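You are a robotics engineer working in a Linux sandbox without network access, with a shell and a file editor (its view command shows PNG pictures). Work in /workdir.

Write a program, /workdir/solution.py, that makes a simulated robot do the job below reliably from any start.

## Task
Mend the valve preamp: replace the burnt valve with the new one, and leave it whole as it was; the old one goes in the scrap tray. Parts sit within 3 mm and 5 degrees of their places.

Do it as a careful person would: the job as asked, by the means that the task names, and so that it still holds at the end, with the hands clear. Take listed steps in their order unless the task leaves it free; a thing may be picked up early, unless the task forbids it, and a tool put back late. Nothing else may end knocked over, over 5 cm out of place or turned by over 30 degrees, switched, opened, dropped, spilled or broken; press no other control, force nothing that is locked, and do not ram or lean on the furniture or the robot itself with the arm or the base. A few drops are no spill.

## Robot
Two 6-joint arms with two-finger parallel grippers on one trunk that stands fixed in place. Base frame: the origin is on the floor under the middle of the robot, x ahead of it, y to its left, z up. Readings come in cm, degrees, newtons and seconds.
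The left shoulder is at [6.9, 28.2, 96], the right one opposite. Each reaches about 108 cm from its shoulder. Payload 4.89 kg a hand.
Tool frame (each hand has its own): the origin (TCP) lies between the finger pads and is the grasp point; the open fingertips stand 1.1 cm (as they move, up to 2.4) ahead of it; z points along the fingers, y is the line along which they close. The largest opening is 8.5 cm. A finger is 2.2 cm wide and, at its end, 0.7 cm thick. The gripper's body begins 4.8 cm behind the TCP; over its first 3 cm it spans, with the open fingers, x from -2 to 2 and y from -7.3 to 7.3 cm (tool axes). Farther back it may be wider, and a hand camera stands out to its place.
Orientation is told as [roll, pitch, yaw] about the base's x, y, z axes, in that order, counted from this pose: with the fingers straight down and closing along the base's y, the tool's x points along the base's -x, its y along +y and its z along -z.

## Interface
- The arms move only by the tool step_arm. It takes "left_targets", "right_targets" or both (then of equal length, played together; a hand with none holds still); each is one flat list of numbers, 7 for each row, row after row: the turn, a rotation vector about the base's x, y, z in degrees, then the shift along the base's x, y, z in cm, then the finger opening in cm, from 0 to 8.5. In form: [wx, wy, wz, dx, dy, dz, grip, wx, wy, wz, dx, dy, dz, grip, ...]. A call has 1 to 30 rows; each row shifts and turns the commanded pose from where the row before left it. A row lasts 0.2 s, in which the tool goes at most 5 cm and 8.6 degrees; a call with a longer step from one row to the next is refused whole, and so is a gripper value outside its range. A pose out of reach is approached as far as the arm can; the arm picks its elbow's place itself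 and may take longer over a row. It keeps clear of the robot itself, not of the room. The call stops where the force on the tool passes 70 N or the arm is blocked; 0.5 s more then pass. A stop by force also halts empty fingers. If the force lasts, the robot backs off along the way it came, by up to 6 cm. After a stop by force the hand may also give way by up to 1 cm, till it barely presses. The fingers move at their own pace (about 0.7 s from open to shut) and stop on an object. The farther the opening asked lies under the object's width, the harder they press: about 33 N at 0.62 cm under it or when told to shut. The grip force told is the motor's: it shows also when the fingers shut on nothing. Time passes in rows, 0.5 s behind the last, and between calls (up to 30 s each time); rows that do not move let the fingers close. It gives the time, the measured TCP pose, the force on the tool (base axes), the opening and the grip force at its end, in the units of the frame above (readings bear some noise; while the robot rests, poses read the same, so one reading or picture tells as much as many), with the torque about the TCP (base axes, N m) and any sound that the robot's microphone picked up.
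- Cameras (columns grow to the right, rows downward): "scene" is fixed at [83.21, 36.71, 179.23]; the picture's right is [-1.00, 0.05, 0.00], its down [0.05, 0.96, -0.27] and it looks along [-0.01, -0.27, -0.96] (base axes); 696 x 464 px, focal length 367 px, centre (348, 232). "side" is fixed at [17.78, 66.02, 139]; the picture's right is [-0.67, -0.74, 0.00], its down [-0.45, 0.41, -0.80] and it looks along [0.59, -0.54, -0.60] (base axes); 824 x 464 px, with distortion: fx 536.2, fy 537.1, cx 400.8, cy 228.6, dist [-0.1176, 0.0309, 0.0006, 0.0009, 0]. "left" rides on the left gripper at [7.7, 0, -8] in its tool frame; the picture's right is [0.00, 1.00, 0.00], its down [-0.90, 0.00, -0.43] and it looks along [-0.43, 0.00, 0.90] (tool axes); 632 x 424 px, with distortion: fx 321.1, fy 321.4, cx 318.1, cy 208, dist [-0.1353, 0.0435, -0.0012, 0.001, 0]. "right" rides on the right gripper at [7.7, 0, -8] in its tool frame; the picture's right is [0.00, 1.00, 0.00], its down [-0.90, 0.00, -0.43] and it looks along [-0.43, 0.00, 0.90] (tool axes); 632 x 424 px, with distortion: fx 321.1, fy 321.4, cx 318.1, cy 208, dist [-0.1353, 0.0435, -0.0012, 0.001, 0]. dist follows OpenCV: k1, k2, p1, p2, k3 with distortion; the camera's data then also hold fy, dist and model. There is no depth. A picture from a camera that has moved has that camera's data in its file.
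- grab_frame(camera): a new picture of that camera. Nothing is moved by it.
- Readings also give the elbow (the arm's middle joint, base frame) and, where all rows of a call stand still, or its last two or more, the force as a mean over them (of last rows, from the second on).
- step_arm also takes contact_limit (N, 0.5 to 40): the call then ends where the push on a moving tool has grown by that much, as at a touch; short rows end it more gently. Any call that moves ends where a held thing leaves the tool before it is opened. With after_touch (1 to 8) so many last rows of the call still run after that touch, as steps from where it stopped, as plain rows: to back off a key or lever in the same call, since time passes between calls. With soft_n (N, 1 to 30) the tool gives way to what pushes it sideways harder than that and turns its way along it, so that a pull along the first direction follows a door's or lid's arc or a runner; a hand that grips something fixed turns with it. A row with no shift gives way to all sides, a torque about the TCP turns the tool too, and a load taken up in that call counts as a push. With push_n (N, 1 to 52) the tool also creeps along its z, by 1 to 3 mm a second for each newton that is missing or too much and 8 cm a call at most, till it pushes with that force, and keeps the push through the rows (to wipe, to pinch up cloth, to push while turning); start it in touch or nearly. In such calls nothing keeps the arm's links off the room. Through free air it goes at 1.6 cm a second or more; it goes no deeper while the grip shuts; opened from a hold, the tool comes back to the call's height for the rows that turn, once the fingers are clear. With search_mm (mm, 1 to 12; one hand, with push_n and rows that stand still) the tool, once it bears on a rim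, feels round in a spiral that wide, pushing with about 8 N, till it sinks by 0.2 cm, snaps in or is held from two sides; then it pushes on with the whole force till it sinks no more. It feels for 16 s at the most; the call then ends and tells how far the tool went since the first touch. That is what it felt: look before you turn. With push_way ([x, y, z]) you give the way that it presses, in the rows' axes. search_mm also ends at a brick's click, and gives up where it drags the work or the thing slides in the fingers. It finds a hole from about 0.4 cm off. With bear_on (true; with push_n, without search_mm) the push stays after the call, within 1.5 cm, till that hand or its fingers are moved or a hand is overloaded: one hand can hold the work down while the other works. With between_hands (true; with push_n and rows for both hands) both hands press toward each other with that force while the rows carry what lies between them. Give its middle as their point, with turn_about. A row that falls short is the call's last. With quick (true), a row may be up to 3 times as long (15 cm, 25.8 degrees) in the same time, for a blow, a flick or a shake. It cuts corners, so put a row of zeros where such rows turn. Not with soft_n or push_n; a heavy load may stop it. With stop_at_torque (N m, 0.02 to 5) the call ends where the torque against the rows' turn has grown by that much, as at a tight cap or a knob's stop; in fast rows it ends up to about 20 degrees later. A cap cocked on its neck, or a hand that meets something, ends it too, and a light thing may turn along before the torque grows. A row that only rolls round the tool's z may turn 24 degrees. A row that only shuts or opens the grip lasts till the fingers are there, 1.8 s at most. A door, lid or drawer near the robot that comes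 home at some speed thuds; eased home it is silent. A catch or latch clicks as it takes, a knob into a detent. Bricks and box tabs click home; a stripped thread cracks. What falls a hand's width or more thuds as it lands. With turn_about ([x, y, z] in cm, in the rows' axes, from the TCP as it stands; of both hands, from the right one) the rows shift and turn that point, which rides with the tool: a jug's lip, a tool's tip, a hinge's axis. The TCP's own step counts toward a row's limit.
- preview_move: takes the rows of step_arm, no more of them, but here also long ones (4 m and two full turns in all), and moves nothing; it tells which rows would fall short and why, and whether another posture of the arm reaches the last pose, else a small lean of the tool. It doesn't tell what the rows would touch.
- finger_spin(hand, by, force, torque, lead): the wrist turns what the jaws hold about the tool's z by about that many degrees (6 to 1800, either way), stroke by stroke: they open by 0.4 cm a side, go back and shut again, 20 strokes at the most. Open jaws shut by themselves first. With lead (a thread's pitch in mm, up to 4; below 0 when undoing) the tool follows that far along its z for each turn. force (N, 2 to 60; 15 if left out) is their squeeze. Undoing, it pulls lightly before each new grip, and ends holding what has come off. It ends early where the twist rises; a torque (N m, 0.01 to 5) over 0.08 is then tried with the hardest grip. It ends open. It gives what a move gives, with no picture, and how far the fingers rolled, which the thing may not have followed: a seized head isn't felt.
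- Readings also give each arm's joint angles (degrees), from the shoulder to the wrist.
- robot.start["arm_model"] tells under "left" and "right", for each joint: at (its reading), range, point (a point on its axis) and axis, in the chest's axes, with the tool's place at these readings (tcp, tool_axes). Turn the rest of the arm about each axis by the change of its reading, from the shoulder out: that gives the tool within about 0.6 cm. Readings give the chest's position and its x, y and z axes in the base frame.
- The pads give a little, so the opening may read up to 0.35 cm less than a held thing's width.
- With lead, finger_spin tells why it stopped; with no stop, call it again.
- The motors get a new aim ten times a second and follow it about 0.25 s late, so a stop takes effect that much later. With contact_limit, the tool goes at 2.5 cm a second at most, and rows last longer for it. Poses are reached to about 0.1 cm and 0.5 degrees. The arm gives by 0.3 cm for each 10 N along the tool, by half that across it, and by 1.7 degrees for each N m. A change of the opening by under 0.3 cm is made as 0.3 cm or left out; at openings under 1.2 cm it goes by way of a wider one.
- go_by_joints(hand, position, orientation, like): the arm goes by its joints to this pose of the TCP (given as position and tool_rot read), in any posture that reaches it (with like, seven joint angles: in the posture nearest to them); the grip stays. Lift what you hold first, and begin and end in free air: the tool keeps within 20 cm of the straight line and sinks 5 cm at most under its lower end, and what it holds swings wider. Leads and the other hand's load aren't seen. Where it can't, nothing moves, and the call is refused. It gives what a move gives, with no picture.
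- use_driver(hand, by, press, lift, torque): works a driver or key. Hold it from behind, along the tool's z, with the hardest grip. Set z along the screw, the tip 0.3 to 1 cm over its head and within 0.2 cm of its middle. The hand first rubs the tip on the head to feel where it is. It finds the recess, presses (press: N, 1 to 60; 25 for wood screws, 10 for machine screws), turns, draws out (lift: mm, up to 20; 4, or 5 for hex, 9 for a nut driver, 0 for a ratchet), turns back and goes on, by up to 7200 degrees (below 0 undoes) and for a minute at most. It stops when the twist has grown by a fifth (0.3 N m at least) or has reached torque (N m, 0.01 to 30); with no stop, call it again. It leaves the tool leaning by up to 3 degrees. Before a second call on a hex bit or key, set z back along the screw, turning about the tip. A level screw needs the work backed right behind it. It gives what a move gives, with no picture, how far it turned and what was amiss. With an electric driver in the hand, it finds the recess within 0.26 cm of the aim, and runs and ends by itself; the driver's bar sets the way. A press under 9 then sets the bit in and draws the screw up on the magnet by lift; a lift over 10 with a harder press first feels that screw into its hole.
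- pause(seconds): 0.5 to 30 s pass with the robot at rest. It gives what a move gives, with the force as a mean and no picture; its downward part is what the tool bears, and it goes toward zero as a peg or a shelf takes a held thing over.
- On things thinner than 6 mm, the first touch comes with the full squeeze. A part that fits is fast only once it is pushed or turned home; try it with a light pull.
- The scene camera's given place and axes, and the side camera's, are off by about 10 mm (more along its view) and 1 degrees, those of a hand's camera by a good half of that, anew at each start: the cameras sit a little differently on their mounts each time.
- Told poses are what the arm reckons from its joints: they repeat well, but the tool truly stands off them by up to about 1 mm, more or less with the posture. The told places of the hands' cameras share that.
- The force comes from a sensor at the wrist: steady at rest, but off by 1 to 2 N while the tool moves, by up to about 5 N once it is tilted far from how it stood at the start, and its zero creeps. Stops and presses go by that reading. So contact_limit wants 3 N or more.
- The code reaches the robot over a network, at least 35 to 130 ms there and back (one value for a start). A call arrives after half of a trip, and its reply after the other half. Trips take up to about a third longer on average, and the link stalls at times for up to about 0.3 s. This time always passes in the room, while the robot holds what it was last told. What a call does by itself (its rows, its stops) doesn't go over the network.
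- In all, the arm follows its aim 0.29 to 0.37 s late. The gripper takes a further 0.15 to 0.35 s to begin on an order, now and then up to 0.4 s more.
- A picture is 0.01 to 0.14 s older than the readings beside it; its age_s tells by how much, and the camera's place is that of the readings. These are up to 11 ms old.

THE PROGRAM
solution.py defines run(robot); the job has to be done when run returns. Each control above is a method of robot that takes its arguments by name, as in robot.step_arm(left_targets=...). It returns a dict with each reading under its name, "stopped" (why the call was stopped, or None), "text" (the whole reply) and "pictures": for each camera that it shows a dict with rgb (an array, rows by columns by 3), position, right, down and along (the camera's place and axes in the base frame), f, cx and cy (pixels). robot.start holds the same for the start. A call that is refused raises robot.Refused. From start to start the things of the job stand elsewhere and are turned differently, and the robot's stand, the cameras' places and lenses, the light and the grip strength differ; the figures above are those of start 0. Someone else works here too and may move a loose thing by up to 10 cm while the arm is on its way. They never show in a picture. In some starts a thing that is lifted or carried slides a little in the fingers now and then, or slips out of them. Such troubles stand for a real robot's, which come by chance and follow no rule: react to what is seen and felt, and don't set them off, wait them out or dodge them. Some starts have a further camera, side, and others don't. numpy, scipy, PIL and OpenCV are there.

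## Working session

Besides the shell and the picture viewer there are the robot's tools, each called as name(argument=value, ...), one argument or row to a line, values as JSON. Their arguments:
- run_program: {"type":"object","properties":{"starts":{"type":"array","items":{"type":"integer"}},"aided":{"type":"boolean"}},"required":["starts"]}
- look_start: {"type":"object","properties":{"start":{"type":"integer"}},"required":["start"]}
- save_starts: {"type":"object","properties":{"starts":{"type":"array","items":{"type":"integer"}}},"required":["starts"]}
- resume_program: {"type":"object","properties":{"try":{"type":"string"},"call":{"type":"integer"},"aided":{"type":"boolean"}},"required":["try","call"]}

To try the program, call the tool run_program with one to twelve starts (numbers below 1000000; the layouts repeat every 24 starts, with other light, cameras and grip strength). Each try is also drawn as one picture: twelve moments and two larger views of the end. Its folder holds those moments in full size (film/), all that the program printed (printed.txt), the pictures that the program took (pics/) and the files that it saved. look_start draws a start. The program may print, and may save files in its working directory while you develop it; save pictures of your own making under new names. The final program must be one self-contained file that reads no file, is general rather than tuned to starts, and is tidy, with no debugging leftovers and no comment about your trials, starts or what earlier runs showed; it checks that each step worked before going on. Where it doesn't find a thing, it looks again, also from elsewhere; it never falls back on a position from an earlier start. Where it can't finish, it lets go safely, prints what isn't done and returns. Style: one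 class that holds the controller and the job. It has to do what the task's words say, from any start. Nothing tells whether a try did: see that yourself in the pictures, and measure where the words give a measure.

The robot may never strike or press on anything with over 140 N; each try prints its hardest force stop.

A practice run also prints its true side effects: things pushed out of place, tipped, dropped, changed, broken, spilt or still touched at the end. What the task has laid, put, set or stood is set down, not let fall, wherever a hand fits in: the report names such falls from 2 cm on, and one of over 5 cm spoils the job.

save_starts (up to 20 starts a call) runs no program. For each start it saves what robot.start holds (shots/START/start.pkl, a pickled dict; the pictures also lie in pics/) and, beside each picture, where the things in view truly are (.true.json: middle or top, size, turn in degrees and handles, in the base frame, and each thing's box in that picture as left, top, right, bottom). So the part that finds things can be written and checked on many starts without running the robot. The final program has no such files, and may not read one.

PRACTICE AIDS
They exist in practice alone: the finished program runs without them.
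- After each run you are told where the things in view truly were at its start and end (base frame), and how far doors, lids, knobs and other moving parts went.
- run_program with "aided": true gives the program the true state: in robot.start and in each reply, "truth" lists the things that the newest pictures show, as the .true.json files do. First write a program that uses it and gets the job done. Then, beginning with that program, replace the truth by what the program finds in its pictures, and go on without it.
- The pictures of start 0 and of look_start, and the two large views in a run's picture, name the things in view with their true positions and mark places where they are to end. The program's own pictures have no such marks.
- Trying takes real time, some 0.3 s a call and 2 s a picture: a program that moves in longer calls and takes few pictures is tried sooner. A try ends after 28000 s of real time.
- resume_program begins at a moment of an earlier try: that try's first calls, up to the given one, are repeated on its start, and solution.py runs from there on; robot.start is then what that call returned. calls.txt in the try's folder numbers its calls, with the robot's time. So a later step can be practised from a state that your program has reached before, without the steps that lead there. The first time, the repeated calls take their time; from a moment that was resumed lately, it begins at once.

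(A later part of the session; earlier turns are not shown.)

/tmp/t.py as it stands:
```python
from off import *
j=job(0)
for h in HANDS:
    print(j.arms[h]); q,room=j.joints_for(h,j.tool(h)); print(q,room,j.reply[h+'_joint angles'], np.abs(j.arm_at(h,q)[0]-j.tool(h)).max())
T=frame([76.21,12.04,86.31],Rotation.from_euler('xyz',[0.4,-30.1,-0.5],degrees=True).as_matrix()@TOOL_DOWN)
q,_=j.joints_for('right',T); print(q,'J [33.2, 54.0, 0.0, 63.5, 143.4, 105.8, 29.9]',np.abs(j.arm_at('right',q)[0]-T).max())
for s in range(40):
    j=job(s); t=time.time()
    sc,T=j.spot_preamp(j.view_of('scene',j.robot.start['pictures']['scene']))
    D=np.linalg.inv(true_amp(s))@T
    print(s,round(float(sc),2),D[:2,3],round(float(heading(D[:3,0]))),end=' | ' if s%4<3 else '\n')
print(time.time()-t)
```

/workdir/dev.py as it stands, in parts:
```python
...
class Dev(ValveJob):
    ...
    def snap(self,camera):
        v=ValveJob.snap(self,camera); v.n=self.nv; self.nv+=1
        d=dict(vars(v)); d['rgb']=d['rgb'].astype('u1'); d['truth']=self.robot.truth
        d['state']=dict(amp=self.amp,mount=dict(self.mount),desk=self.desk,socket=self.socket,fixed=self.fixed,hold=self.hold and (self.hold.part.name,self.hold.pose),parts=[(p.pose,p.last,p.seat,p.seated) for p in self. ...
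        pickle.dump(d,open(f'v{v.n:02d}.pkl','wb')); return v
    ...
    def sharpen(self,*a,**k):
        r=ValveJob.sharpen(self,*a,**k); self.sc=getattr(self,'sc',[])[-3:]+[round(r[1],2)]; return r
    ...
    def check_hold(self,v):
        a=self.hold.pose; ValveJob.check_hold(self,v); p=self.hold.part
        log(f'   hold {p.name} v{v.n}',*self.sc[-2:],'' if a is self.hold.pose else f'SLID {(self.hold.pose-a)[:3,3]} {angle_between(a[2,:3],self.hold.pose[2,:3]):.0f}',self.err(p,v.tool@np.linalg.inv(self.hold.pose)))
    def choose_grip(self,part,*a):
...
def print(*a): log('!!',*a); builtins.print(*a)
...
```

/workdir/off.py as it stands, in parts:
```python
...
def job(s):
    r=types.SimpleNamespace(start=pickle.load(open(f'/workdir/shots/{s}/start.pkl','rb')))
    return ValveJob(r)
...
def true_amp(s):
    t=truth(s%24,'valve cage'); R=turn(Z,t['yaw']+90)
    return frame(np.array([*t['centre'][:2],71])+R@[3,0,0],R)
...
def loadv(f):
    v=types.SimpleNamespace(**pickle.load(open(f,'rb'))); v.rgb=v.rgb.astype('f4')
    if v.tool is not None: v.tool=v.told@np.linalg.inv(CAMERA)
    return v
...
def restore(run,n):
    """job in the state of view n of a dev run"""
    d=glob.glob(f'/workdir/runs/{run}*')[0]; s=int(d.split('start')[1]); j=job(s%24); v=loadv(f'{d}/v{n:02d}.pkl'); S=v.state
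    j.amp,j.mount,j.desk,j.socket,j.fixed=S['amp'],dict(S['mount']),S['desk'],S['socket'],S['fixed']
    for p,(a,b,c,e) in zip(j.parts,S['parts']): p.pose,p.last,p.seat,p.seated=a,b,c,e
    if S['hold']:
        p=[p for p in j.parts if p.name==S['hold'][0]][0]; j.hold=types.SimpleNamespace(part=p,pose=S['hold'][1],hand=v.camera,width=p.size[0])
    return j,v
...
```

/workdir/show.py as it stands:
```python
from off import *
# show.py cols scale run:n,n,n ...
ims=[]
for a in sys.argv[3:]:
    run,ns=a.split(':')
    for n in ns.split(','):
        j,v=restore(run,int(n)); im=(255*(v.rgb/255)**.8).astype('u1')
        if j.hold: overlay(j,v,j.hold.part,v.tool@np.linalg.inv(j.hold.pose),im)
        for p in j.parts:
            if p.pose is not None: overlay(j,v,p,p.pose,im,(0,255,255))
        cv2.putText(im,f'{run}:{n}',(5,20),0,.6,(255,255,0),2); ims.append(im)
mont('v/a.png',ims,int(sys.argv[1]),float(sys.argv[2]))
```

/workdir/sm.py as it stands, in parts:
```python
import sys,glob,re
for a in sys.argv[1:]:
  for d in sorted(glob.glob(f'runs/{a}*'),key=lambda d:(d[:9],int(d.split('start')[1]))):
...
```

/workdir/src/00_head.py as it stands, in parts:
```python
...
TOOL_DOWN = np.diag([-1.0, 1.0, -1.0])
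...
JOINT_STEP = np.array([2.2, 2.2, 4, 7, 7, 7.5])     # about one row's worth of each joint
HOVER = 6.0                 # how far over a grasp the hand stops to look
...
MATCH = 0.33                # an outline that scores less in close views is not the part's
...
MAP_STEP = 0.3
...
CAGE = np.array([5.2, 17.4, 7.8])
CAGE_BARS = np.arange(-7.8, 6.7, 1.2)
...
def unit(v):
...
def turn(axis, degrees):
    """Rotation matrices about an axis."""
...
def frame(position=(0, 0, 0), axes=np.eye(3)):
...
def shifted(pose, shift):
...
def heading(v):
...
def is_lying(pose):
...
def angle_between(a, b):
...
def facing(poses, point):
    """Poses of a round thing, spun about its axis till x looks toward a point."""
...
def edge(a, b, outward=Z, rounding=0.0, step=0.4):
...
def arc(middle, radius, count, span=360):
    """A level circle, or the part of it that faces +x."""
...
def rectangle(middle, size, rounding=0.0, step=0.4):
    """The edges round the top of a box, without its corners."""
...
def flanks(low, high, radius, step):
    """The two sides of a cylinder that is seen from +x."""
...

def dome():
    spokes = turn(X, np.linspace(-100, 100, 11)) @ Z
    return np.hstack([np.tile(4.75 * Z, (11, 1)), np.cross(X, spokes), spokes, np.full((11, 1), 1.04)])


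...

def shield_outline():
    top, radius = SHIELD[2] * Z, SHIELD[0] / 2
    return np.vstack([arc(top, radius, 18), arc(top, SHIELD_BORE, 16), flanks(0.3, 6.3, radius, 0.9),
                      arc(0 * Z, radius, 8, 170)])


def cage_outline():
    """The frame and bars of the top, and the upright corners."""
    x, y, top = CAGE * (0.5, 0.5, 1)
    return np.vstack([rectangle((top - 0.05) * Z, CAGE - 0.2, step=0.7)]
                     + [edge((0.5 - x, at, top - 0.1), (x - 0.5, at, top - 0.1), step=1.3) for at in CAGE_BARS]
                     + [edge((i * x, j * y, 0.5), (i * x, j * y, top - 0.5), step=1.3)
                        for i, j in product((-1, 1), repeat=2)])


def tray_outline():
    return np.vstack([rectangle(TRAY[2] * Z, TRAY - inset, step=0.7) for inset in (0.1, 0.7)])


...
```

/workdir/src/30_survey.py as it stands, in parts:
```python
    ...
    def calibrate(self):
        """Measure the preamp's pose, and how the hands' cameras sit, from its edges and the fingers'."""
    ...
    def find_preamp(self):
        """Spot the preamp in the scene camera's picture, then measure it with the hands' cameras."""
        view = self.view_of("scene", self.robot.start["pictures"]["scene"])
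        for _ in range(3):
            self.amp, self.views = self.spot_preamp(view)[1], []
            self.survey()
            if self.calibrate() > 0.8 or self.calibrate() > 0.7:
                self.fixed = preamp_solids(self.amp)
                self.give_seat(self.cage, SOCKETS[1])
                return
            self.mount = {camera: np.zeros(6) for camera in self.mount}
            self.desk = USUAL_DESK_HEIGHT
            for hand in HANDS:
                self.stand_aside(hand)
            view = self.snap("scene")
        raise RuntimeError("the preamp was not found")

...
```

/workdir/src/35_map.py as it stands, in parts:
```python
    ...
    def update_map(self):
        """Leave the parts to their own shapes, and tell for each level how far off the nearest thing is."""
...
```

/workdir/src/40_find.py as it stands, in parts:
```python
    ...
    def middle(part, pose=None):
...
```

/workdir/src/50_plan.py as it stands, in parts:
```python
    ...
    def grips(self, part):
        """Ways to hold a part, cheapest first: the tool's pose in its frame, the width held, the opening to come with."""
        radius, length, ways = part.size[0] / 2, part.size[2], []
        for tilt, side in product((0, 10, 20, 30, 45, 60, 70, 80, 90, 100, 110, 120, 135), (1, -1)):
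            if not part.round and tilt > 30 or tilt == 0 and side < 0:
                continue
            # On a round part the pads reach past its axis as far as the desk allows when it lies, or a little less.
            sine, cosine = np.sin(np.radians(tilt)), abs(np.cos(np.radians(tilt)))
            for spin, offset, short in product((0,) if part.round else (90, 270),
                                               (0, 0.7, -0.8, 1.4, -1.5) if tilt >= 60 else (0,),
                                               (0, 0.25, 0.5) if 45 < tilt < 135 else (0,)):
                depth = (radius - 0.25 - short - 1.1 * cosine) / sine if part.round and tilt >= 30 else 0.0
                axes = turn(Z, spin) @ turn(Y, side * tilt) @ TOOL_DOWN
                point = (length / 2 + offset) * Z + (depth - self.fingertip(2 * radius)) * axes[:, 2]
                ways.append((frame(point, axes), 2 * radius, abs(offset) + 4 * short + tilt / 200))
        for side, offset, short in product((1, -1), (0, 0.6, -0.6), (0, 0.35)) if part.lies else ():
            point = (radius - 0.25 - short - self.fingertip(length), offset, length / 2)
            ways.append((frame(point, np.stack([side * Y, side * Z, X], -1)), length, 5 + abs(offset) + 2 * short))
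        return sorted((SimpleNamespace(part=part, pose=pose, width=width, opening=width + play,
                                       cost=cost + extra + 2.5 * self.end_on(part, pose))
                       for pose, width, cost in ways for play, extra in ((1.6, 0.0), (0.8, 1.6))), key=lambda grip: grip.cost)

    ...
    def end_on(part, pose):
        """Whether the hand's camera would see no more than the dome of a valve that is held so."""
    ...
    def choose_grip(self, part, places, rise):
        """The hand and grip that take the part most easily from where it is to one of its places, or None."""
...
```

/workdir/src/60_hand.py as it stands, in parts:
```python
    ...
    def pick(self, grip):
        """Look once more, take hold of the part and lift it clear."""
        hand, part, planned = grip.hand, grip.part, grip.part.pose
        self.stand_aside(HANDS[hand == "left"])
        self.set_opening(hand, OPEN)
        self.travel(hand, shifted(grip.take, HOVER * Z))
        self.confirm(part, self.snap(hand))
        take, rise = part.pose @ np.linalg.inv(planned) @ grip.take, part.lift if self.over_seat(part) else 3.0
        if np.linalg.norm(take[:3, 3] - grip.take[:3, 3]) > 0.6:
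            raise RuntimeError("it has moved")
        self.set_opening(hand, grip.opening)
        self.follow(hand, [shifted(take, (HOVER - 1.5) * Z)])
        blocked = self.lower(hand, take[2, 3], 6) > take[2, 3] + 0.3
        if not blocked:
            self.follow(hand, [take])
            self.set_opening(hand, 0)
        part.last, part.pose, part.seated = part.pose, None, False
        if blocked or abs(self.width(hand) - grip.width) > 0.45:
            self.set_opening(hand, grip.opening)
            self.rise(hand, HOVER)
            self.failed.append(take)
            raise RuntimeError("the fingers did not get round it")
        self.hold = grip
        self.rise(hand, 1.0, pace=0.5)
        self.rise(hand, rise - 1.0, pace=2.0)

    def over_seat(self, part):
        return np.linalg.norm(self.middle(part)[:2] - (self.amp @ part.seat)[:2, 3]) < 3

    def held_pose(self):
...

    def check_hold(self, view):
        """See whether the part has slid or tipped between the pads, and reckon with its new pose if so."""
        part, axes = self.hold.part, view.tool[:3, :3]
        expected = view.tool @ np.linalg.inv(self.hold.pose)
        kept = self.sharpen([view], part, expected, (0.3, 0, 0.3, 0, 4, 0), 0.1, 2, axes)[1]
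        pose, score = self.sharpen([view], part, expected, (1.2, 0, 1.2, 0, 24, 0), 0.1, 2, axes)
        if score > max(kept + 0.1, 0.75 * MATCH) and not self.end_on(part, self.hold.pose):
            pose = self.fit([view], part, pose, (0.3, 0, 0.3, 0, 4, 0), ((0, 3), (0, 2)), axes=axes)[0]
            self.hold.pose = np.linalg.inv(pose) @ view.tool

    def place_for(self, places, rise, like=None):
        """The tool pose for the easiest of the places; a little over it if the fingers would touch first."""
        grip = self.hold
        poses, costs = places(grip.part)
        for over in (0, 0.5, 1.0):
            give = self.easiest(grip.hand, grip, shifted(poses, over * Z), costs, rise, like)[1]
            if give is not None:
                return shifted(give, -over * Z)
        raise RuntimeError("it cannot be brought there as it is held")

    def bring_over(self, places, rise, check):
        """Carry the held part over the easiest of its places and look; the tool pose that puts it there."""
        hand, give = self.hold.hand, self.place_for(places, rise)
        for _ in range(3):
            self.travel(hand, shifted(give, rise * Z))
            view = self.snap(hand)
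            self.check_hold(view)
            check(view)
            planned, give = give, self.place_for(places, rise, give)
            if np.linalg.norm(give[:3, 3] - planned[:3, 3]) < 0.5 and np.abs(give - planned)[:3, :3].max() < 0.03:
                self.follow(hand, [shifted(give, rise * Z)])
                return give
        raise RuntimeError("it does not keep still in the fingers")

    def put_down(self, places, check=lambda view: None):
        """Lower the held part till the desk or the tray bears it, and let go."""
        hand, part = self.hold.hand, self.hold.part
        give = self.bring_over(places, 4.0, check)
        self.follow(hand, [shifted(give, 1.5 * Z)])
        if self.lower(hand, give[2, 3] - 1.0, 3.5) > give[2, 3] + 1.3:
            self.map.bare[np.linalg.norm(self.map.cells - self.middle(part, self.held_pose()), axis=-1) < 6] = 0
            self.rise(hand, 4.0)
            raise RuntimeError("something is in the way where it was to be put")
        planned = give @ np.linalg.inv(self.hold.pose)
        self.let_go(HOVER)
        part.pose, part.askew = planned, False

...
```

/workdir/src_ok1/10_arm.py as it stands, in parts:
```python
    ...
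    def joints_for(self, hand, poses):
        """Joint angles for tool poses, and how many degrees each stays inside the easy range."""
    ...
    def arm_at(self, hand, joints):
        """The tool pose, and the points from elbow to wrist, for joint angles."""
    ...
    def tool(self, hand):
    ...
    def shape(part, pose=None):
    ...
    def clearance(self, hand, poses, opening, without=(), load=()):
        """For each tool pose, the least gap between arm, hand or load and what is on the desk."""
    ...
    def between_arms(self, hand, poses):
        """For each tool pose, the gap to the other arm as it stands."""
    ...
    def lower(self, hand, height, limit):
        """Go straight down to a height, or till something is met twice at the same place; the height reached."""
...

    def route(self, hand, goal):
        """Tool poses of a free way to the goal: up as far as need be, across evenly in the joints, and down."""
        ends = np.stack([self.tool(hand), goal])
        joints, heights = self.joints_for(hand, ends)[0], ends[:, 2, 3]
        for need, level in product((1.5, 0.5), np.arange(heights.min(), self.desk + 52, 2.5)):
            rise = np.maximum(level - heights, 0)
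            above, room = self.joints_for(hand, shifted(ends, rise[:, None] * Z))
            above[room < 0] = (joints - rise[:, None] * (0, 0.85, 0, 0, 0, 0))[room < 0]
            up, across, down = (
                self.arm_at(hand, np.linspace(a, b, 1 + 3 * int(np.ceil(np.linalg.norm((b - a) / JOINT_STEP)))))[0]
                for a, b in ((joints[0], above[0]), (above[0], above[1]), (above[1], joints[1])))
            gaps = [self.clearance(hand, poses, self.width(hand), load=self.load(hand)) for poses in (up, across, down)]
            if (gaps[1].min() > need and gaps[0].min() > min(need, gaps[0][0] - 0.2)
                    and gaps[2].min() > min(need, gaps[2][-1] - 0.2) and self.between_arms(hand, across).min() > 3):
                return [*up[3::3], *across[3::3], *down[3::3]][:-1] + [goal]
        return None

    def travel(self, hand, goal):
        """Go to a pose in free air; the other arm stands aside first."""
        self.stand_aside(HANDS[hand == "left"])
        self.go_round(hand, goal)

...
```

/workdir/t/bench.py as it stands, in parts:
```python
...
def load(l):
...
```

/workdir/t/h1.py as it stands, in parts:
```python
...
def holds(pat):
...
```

```bash
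cd /workdir && grep -A6 "confirm new valve v28" runs/019_start70/log.txt | cut -c1-170; grep -A5 "confirm new valve v28" runs/019_start49/log.txt | cut -c1-170;  grep -B1 "confirm new valve v28" runs/019_start49/log.txt | cut -c1-170; cat >> off.py <<'E'
def with_map(j,run):
    M=pickle.load(open(glob.glob(f'/workdir/runs/{run}*')[0]+'/map.pkl','rb')); n=M['bare'].shape[0]
    cells=M['corner']+MAP_STEP*np.stack(np.meshgrid(np.arange(n),np.arange(n),[0],indexing='ij'),-1)[:,:,0]
    j.map=types.SimpleNamespace(cells=cells,bare=np.float32(M['bare']),height=M['height'].astype('f8'),empty=M['empty']); j.update_map(); return j
def set_tool(j,hand,pose,width=8.5):
    j.reply=dict(j.reply); j.reply[hand+'_position']=pose[:3,3]; j.reply[hand+'_tool_rot']=Rotation.from_matrix(pose[:3,:3]@TOOL_DOWN).as_euler('xyz',degrees=True); j.reply[hand+'_width']=width
def rest_pose(j,hand): return j.arm_at(hand, np.array([-22 * j.arms[hand].sense, 2, 90, 0, 0, 0], float))[0]
E
cat > t/r1.py <<'E'
from off import *
j,v=restore('019_start64',28); with_map(j,'019_start64')
set_tool(j,'right',rest_pose(j,'right'))
g=j.choose_grip(j.new,j.parking,4.0); j.hold=g; j.new.last,j.new.pose=j.new.pose,None
set_tool(j,'left',shifted(g.take,3*Z),2.1)
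give=j.place_for(j.parking,4.0); print(g.take[:3,3],give[:3,3],j.joints_for('left',np.stack([g.take,give])))
hand='left'; ends=np.stack([j.tool(hand),shifted(give,4*Z)])
joints, heights = j.joints_for(hand, ends)[0], ends[:, 2, 3]
for level in np.arange(heights.min(), j.desk + 52, 5):
    rise = np.maximum(level - heights, 0)
    above, room = j.joints_for(hand, shifted(ends, rise[:, None] * Z))
    above[room < 0] = (joints - rise[:, None] * (0, 0.85, 0, 0, 0, 0))[room < 0]
    up, across, down = (j.arm_at(hand, np.linspace(a, b, 1 + 3 * int(np.ceil(np.linalg.norm((b - a) / JOINT_STEP)))))[0] for a, b in ((joints[0], above[0]), (above[0], above[1]), (above[1], joints[1])))
    gaps = [j.clearance(hand, poses, 2.1, load=j.load(hand)) for poses in (up, across, down)]
    print(level,room,[round(x.min(),2) for x in gaps],gaps[0][0],gaps[2][-1],j.between_arms(hand, across).min())
E
./py t/r1.py | sed 's/np.float64//g'
```

```text
   confirm new valve v28 0.46 [ 0.22 -0.17  0.  ] err [ 0.29 -0.12  0.11] tilt 90/90
      #138 t289 l [85.48, -7.75, 73.61] [0.3, -14.5, -5.4] F [-1.8, -0.7, 5.5] w 7.68 6 
      #140 t292 l [85.48, -7.66, 74.1] [0.2, -14.8, -5.3] F [-4.0, 4.0, 16.5] w 5.5 
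!! new valve: the fingers did not get round it
 find new valve #142
   measure new valve v32 0.19 False [88.78 -5.28 72.11] err [2.48 1.72 0.01] tilt 90/90
   measure new valve v34 0.44 False [86.42 -6.95 72.11] err [0.12 0.05 0.01] tilt 90/90
   confirm new valve v28 0.55 [-0.03 -0.04  0.  ] err [ 0.01  0.07 -0.01] tilt 90/90
      #137 t282 r [92.07, -10.68, 73.35] [0.2, 7.3, -143.9] F [0.9, 0.3, 1.5] w 7.64 6 
      #139 t285 r [92.08, -10.67, 73.35] [0.2, 6.9, -144.4] F [0.8, 0.4, 3.8] w 6.0 
   hold new valve v29 0.47 0.5  err [ 0.   -0.01 -0.12] tilt 90/92
   give [ 91.17 -26.19  73.32] tilt 8
      #147 t299 r [91.27, -26.2, 73.33] [0.2, 8.1, 10.0] F [-0.1, 0.3, 1.5] w 6.0 3.5 TOUCH
 grip new valve #131 right tilt 90 cam up open 7.6 cost 6.3/9.9 at [ 92.11 -10.65  73.34] 2.6s
   confirm new valve v28 0.55 [-0.03 -0.04  0.  ] err [ 0.01  0.07 -0.01] tilt 90/90
[96.96  2.16 74.14] [75.47 43.87 74.13] (array([[-16.51,  84.3 ,  15.61, -19.84,   2.55,  -7.28],
       [ 20.04,  44.36,  96.2 ,  -3.29, -20.88, 100.42]]), array([ 3.61, 51.12]))
77.14112758544327 [ 3.99 51.12] [(2.21), (-2.15), (0.75)] 2.208864796623528 0.7540026426315307 49.9367059832887
82.14112758544327 [ 2.01 51.12] [(2.21), (-2.06), (0.72)] 2.208864796623528 0.7540026426315307 48.37350004363669
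87.14112758544327 [-5.82 51.12] [(2.21), (-0.8), (0.6)] 2.208864796623528 0.7540026426315307 46.717575586285804
92.14112758544327 [-12.    51.12] [(2.21), (1.98), (0.35)] 2.208864796623528 0.7540026426315307 45.972799770438264
97.14112758544327 [-12.    51.12] [(2.21), (5.01), (0.08)] 2.208864796623528 0.7540026426315307 45.909283669236494
102.14112758544327 [-12.    51.12] [(2.21), (9.03), (-0.19)] 2.208864796623528 0.7540026426315307 46.481176584541544
107.14112758544327 [-12.    51.12] [(2.21), (13.3), (-0.48)] 2.208864796623528 0.7540026426315307 46.04989447811629
112.14112758544327 [-12.    51.12] [(2.21), (17.93), (-0.6)] 2.208864796623528 0.7540026426315307 45.60667557203236
117.14112758544327 [-12.    51.12] [(2.21), (22.71), (-0.76)] 2.208864796623528 0.7540026426315307 45.62202276239279
122.14112758544327 [-12.    42.02] [(2.21), (27.56), (-0.8)] 2.208864796623528 0.7540026426315307 45.92014195576154
```

```bash
cd /workdir && cat > t/c1.py <<'E'
from off import *
from multiprocessing import Pool
def one(d):
    s=int(d.split('start')[1]); out=f'{s}: '; T=true_amp(s); V=[loadv(f'{d}/v{n:02d}.pkl') for n in range(14)]
    for sel in (range(14),[0,1,2,3,4,7,8,9,10,11]):
        j=job(s%24); j.views=[V[i] for i in sel]; j.amp=shifted(T,(.8,-.7,0))@frame(axes=turn(Z,2)); sh=j.calibrate()
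        out+=f'{sh:.2f} {(j.amp-T)[:3,3]} {heading(j.amp[:3,0])-heading(T[:3,0]):.2f} L{j.mount["left"]} | '
    return out
print('\n'.join(Pool(2).map(one,sorted(glob.glob('runs/019*')))))
E
./py t/c1.py; ./py show.py 4 0.5 019_start70:0,1,2,3,4,5,6,12,13,18,22,28
```

```text
48: 0.82 [ 0.09  0.02 -0.07] -0.05 L[-0.4  -0.51  1.51  0.25  0.03  0.04] | 0.83 [ 0.09  0.02 -0.05] -0.04 L[-0.42 -0.5   1.51  0.26  0.11 -0.05] | 
49: 0.91 [ 0.08  0.08 -0.06] -0.04 L[ 0.35 -0.1   0.35  0.19  0.16 -0.  ] | 0.90 [ 0.08  0.09 -0.04] -0.15 L[ 0.36 -0.09  0.34  0.19  0.15  0.1 ] | 
50: 0.85 [-0.02 -0.09  0.03] -0.17 L[-0.37 -0.02  0.21  0.18 -0.08  0.01] | 0.86 [-0.01 -0.08  0.04] -0.22 L[-0.37 -0.02  0.21  0.19 -0.07  0.02] | 
51: 0.85 [-0.02 -0.14  0.07] 0.13 L[-0.33 -0.27  1.29  0.18  0.31  0.14] | 0.87 [-0.02 -0.17  0.08] 0.44 L[-0.49 -0.36  1.23  0.    0.63 -0.17] | 
52: 0.89 [-0.02 -0.02 -0.04] 0.13 L[-0.09 -0.62  0.59 -0.03 -0.52 -0.25] | 0.90 [-0.03 -0.02 -0.01] 0.26 L[-0.12 -0.63  0.59 -0.04 -0.45 -0.39] | 
64: 0.76 [-0.03  0.06  0.01] -0.05 L[ 0.21 -0.55  0.8   0.24  0.16 -0.11] | 0.80 [ 0.07  0.01 -0.  ] 0.71 L[ 0.09 -0.58  0.84  0.26  0.42 -0.83] | 
67: 0.88 [0.09 0.08 0.04] -0.00 L[-0.02 -0.29  0.21  0.44 -0.27  0.38] | 0.90 [0.09 0.08 0.06] 0.09 L[-0.05 -0.29  0.2   0.45 -0.18  0.23] | 
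70: 0.81 [0.11 0.   0.06] -0.13 L[ 0.34 -0.17  0.39  0.02  0.06  0.25] | 0.77 [0.07 0.   0.13] -0.60 L[ 0.39 -0.14  0.35  0.05 -0.06  0.58] | 
```

View /workdir/v/a.png

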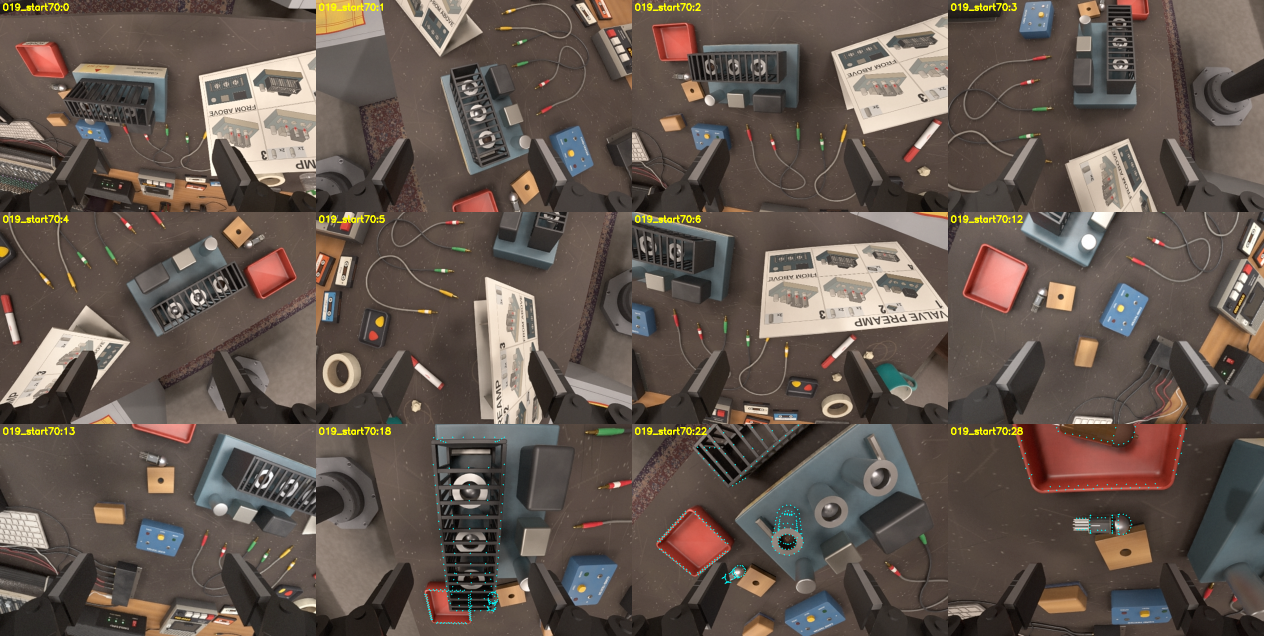

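```bash
cd /workdir && cat e6.py | head -40; for s in 47 2; do echo == $s; cut -c1-160 runs/013_start$s/printed.txt | head -24; done
```

```text
def run(robot):
    b=B(robot); h='left'
    cg=[t for t in robot.start['truth'] if t['name']=='valve cage'][0]; c=np.array(cg['centre'])
    def things(): return b.r.grab_frame(camera=h)['truth']
    def log(name,tag):
        T=[t for t in things() if t['name']==name and 'centre' in t]
        p=b.pos(h); t=min(T,key=lambda t:np.linalg.norm(t['centre']-p)) if T else None
        print(f'{name[-6:]:7s}{tag:6s} t={b.last["t"]:6.1f} w={b.last[h+"_width"]} g={b.last[h+"_grip_force"]}',t and ((np.array(t['centre'])-p).round(1).tolist(),t['yaw'],t['tilt']),(b.last['stopped'] or '')[:90],extra(b.last))
        return b.last[h+'_width']>1
    def carry(name,p,R,op,q,dz):
        b.move(h,[*p[:2],96],R,g=op); b.move(h,p+[0,0,5],R); b.move(h,p,R,contact_limit=8); b.setgrip(h,0)
        log(name,'grip')
        for tag,w in (('up2',p+[0,0,2]),('up9',p+[0,0,9.5]),('side',[*q,p[2]+9.5]),('down',[*q,p[2]+dz+2.5])):
            b.move(h,w,R)
            if not log(name,tag): b.pic('scene','lost_'+name[-4:]); return False
        b.move(h,[*q,p[2]+dz-1],R,contact_limit=3); log(name,'set'); b.setgrip(h,op); b.move(h,[*q,96],R); return True
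    s=c+[0,-4.8,0]
    carry('valve cage',np.array([*c[:2],82]),rpy(0,0,-90),8.5,c[:2]+[-10,7],-4.8) and \
    carry('valve shield',np.array([*s[:2],82]),rpy(0,0,0),4.2,s[:2]+[-10,-3],-4.8) and \
    carry('burnt valve',np.array([*s[:2],81.2]),rpy(0,0,0),3.6,s[:2]+[-5,-16.7],-4.6)
== 47
e cage grip   t=   9.6 w=5.2 g=40.0 ([-0.0, 0.0, -2.3], -90.0, 0)  []
e cage up2    t=  10.7 w=5.2 g=40.3 ([-0.0, 0.0, -2.3], -90.0, 0)  ['heard: pop']
e cage up9    t=  12.0 w=5.2 g=40.5 ([-0.0, -0.0, -2.3], -90.0, 0)  []
e cage side   t=  13.8 w=5.2 g=40.4 ([0.0, 0.0, -2.4], -90.0, 0)  []
e cage down   t=  15.2 w=5.2 g=40.6 ([-0.0, 0.0, -2.7], -90.0, 0)  []
e cage set    t=  17.2 w=5.2 g=40.2 ([-0.0, 0.0, -2.9], -90.0, 0) stopped in row 1 (left hand): the force on the tool changed by as much as was asked; the c []
shield grip   t=  29.7 w=2.88 g=41.0 ([-0.0, -0.1, -2.9], -90.0, 0)  []
shield up2    t=  30.8 w=2.88 g=40.7 ([0.0, -0.1, -2.9], -90.0, 0)  ['heard: pop']
shield up9    t=  32.1 w=2.88 g=40.9 ([-0.1, -0.1, -2.9], -90.0, 0)  []
shield side   t=  33.6 w=2.88 g=41.1 ([-0.0, -0.0, -2.9], -90.0, 0)  []
shield down   t=  35.3 w=2.88 g=41.2 ([-0.0, -0.0, -2.9], -90.0, 0)  []
shield set    t=  37.4 w=2.88 g=41.0 ([-0.1, -0.0, -2.9], -90.0, 0) stopped in row 1 (left hand): the force on the tool changed by as much as was asked; the c [
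 valve grip   t=  48.0 w=2.08 g=40.9 ([0.0, -0.0, -2.2], -90.0, 0)  []
 valve up2    t=  49.1 w=2.08 g=41.3 ([-0.0, -0.1, -2.2], -90.0, 1)  ['heard: pop']
 valve up9    t=  50.4 w=2.08 g=41.5 ([-0.0, -0.1, -2.2], -91.0, 0)  []
 valve side   t=  52.4 w=2.08 g=40.7 ([-0.0, -0.1, -2.2], -106.0, 0)  []
 valve down   t=  53.9 w=2.08 g=40.4 ([0.0, -0.1, -2.1], -106.0, 0)  []
 valve set    t=  56.1 w=2.08 g=41.2 ([-0.0, -0.1, -2.2], -106.0, 0) stopped in row 1 (left hand): the force on the tool changed by as much as was asked; the c 
== 2
e cage grip   t=   9.9 w=5.21 g=27.5 ([0.0, -0.0, -2.2], -90.0, 0)  []
e cage up2    t=  11.8 w=5.21 g=27.9 ([-0.0, -0.1, -2.3], -90.0, 0)  ['heard: pop']
e cage up9    t=  13.1 w=5.21 g=27.8 ([-0.0, -0.1, -2.2], -90.0, 0)  []
e cage side   t=  15.6 w=5.21 g=27.6 ([0.0, -0.0, -2.2], -91.0, 0)  []
e cage down   t=  17.1 w=5.21 g=27.7 ([0.0, -0.1, -2.3], -90.0, 0)  []
e cage set    t=  19.2 w=5.21 g=27.3 ([0.0, 0.0, -2.2], -90.0, 0) stopped in row 1 (left hand): the force on the tool changed by as much as was asked; the c []
shield grip   t=  31.1 w=2.88 g=27.4 ([0.0, 0.0, -2.9], -90.0, 0)  []
shield up2    t=  32.1 w=2.88 g=28.0 ([0.0, 0.0, -2.8], -90.0, 0)  ['heard: pop']
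shield up9    t=  33.4 w=2.88 g=27.7 ([0.0, -0.0, -2.9], -90.0, 0)  []
shield side   t=  34.8 w=2.88 g=28.0 ([0.1, 0.0, -2.9], -90.0, 0)  []
shield down   t=  36.3 w=2.88 g=27.6 ([-0.0, 0.1, -2.8], -90.0, 0)  []
shield set    t=  38.5 w=2.88 g=28.0 ([0.0, -0.0, -2.9], -90.0, 1) stopped in row 1 (left hand): the force on the tool changed by as much as was asked; the c []
 valve grip   t=  48.5 w=2.07 g=27.8 ([-0.0, 0.0, -2.2], -90.0, 0)  []
 valve up2    t=  49.5 w=2.07 g=27.9 ([0.0, -0.0, -2.1], -90.0, 1)  ['heard: pop']
 valve up9    t=  50.7 w=2.07 g=27.6 ([-0.0, -0.0, -2.1], -90.0, 0)  []
 valve side   t=  52.5 w=2.07 g=27.4 ([0.0, -0.0, -2.1], -103.0, 0)  []
 valve down   t=  54.0 w=2.07 g=27.1 ([0.0, 0.1, -2.1], -103.0, 1)  []
 valve set    t=  56.1 w=2.07 g=27.8 ([0.0, 0.0, -2.0], -103.0, 0) stopped in row 1 (left hand): the force on the tool changed by as much as was asked; the c []
```

```bash
cd /workdir && python3 - <<'E'
s=open('src/00_head.py').read()
old=s[s.index("def dome():"):s.index("def shield_outline")]
new='''def dome(height, radius):
    spokes = turn(X, np.linspace(-100, 100, 11)) @ Z
    return np.hstack([np.tile(height * Z, (11, 1)), np.cross(X, spokes), spokes, np.full((11, 1), radius)])


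def clear_valve_outline():
    """Pins, two mica discs with the plate between them, and the silvered dome."""
    return np.vstack([flanks(0.15, 1.3, 0.58, 0.28), arc(1.78 * Z, 0.88, 9, 190), flanks(2.2, 3.3, 0.62, 0.36),
                      arc(3.85 * Z, 0.88, 9, 190), arc(4.41 * Z, 0.97, 7, 150), dome(4.79, 1.02)])


def burnt_valve_outline():
    """Pins, and glass too dark to see through."""
    pins = [edge((0.4, y, 0.1), (0.4, y, 0.6), step=0.18) for y in (-0.59, -0.09, 0.09, 0.59)]
    return np.vstack(pins + [arc(0.76 * Z, 0.92, 7, 170), flanks(0.9, 4.4, 0.96, 0.45), arc(4.37 * Z, 0.96, 5, 140),
                             dome(4.75, 0.98)])


'''
s=s.replace(old,new)
old=s[s.index("def cage_outline():"):s.index("def tray_outline")]
new='''def cage_outline():
    """The frame and bars of the top, and the upright corners."""
    x, y, top = CAGE * (0.5, 0.5, 1) - (0.01, 0.02, 0.07)
    bars = np.concatenate([CAGE_BARS - 0.15, CAGE_BARS + 0.15])
    return np.vstack([rectangle(top * Z, (2 * (x - inset), 2 * (y - inset)), step=0.9) for inset in (0, 0.26)]
                     + [edge((0.5 - x, at, top), (x - 0.5, at, top), step=1.3) for at in bars]
                     + [edge((i * x, j * y, 0.5), (i * x, j * y, top - 0.5), step=1.3)
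                        for i, j in product((-1, 1), repeat=2)])


'''
s=s.replace(old,new)
open('src/00_head.py','w').write(s)

s=open('src/60_hand.py').read()
old=s[s.index("    def check_hold(self, view):"):s.index("    def place_for")]
new='''    def check_hold(self, view):
        """See whether the part has slid down or tipped between the pads, and reckon with its new pose if so."""
        grip, part, axes = self.hold, self.hold.part, view.tool[:3, :3]
        if self.end_on(part, grip.pose):
            return
        expected = view.tool @ np.linalg.inv(grip.pose)
        seen, kept = self.sharpen([view], part, expected, (0.31, 0.11, 0.31, 0, 0, 0), 0.1, 2, axes)
        downs = unit(np.linspace(-grip.take[2, :3], -axes[2], 7) * (1, 0, 1)) @ axes.T
        slides = (np.arange(0.3, 3.7, 0.1)[:, None, None] * downs).reshape(-1, 1, 3) + np.outer((-0.1, 0, 0.1), axes[:, 0])
        poses = shifted(expected, slides.reshape(-1, 3) + axes[:, 1] * (axes[:, 1] @ (seen - expected)[:3, 3]))
        scores = self.scores([view], part, poses, 0.05) - 0.02 * np.linalg.norm(slides, axis=-1).ravel()
        slid, score = self.sharpen([view], part, poses[np.argmax(scores)], (0.11, 0.11, 0.11, 0, 0, 0), 0.1, 2, axes)
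        pose, score = (slid, score) if score > kept + 0.08 else (expected, kept)
        tipped, better = self.sharpen([view], part, pose, (0.9, 0, 0.9, 0, 24, 0), 0.1, 3, axes)
        if better > max(score + 0.15, MATCH):
            pose = tipped
        grip.pose = np.linalg.inv(pose) @ view.tool

'''
s=s.replace(old,new)
old=s[s.index("        give = self.bring_over(places, 4.0, check)"):s.index("        planned = give @ np.linalg.inv(self.hold.pose)")]
new='''        give = self.bring_over(places, 4.0, check)
        early = self.lower(hand, give[2, 3] - 3.0, 3.5) - give[2, 3]
        if early > 1.0:
            # Either something lies there or the part hangs lower than was thought: allow for both.
            self.map.bare[np.linalg.norm(self.map.cells - self.middle(part, self.held_pose()), axis=-1) < 6] = 0
            self.hold.pose = self.hold.pose @ frame(early * give[2, :3])
            self.rise(hand, 4.0)
            raise RuntimeError("it met something before it was down")
'''
s=s.replace(old,new)
s=s.replace('''            self.travel(hand, shifted(give, rise * Z))
            view = self.snap(hand)
''','''            self.go_over(hand, give, rise)
            view = self.snap(hand)
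''')
s=s.replace('''        self.travel(hand, shifted(grip.take, HOVER * Z))
''','''        self.go_over(hand, grip.take, HOVER)
''')
s=s.replace('''    def over_seat(self, part):''','''    def go_over(self, hand, pose, rise):
        """Travel to a point over a chosen tool pose; if there is no way, that pose is shunned from then on."""
        try:
            self.travel(hand, shifted(pose, rise * Z))
        except RuntimeError:
            self.failed.append(pose)
            raise

    def over_seat(self, part):''')
open('src/60_hand.py','w').write(s)

s=open('src/10_arm.py').read()
old=s[s.index("    def route(self, hand, goal):"):s.index("    def travel")]
new='''    def leg(self, hand, start, end):
        """Tool poses from one set of joint angles to another, three for each row."""
        return self.arm_at(hand, np.linspace(start, end, 1 + 3 * int(np.ceil(np.linalg.norm((end - start) / JOINT_STEP)))))[0]

    def climb(self, hand, pose, level):
        """Tool poses up to a level: straight up as far as the arm reaches, then on by the shoulder alone."""
        poses = shifted(pose, np.arange(0, max(level - pose[2, 3], 0) + 1, 1.2)[:, None] * Z)
        joints, room = self.joints_for(hand, poses)
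        last = np.cumprod(room[1:] > 0).sum()
        beyond = self.leg(hand, joints[last], joints[last] - (0, len(poses) - 1 - last, 0, 0, 0, 0))
        return np.concatenate([poses[:last + 1], beyond[1:]])

    def route(self, hand, goal):
        """Tool poses of a free way to the goal: up as far as need be, across evenly in the joints, and down.

        On the way across, the load has room to slide down in the fingers."""
        ends, width, load = (self.tool(hand), goal), self.width(hand), self.load(hand)
        for need, level in product((1.5, 0.5), np.arange(min(end[2, 3] for end in ends), self.desk + 52, 2.5)):
            up, down = (self.climb(hand, end, level) for end in ends)
            across = self.leg(hand, *self.joints_for(hand, np.stack([up[-1], down[-1]]))[0])
            gaps = [self.clearance(hand, poses, width, load=load) for poses in (up, down, across)]
            sag = self.clearance(hand, shifted(across, -2 * Z), width, load=load) if load and len(across) > 4 else gaps[2]
            if (min(gaps[2].min(), sag.min()) > need and all(gap.min() > min(need, gap[0] - 0.2) for gap in gaps[:2])
                    and self.between_arms(hand, across).min() > 3):
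                return [*up[:0:-3][::-1], *across[3::3], *down[::-1][3:-1:3], goal]
        return None

'''
s=s.replace(old,new)
open('src/10_arm.py','w').write(s)

s=open('src/50_plan.py').read()
s=s.replace("(0, 0.7, -0.8, 1.4, -1.5) if tilt >= 60","(0, 0.7, -0.7, 1.4, -1.4, -2.0) if tilt >= 60")
s=s.replace("length, 5 + abs(offset)","length, 6 + abs(offset)")
open('src/50_plan.py','w').write(s)
s=open('src/30_survey.py').read()
s=s.replace("self.calibrate() > 0.7:","self.calibrate() > 0.6:")
open('src/30_survey.py','w').write(s)
s=open('dev.py').read()
s=s.replace("""*self.sc[-2:],'' if a is self.hold.pose else""","""*self.sc[-3:],'' if np.allclose(a,self.hold.pose) else""")
open('dev.py','w').write(s)
E
cat > t/h5.py <<'E'
from t.h1 import *
for a in sys.argv[1:]:
    for d,n,j,v,p,pose,t in holds(a):
        j.hold.take=v.tool if p.name in('cage','shield') else None
        if j.hold.take is None:
            q=p.last; j.hold.take=q@j.hold.pose
            if is_lying(q): j.hold.take=min((facing(q,q[:3,3]+(0.01,0,1))@frame(axes=turn(Z,a))@j.hold.pose for a in (0,180)),key=lambda T:T[2,2])
        sc=[]; o=j.sharpen
        def sh(*a,**k):
            r=o(*a,**k); sc.append(round(r[1],2)); return r
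        j.sharpen=sh; t0=time.time(); j.check_hold(v); new=v.tool@np.linalg.inv(j.hold.pose)
        e=t['centre']-j.middle(p,pose); ch=not np.allclose(new,pose)
        if ch or np.abs(e).max()>.25 or sc and (sc[1]-sc[0]>.03 or sc[2]-sc[0]>.08): print(d,n,p.name,*sc,'true-exp',e,'CHANGED' if ch else '',t['centre']-j.middle(p,new) if ch else '',round(angle_between(new[:3,2],Z)),t['tilt'])
E
./py t/h5.py 018 019
```

```text
018_start29 23 burnt valve 0.65 0.54 0.66 true-exp [0.07 0.12 0.61]   90 91
019_start48 25 cage 0.12 0.23 0.23 true-exp [-0.01 -0.09 -0.44] CHANGED [-0.01  0.01  0.06] 0 0
019_start50 29 new valve 0.42 0.43 0.37 true-exp [ 0.1   0.17 -0.27]   90 91
019_start50 30 new valve 0.45 0.38 0.38 true-exp [0.36 0.45 0.29]   90 91
019_start50 38 cage 0.11 0.46 0.46 true-exp [ 0.04 -0.15 -3.01] CHANGED [ 0.04  0.05 -0.01] 0 0
019_start50 39 cage 0.31 0.31 0.43 true-exp [ 0.03 -1.17 -1.56]   0 8
019_start50 40 cage 0.46 0.46 0.51 true-exp [ 0.09  0.08 -1.29]   0 22
019_start50 42 cage 0.57 0.58 0.63 true-exp [ 0.09 -0.71 -0.07]   0 10
019_start50 43 cage 0.29 0.32 0.38 true-exp [-0.54  0.3  -1.89]   0 5
019_start51 37 cage 0.21 0.13 0.21 true-exp [ 0.09  0.44 -0.13]   0 0
019_start52 32 new valve 0.41 0.42 0.44 true-exp [ 0.01 -0.13  0.28]   0 1
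019_start70 23 shield 0.35 0.33 0.35 true-exp [-0.28  0.09 -0.03]   0 0
019_start70 43 shield 0.39 0.39 0.39 true-exp [-0.3   0.11 -0.07]   0 0
```

```bash
cd /workdir && cat src/*.py dev.py > solution.py
```

```text
(no output)
```

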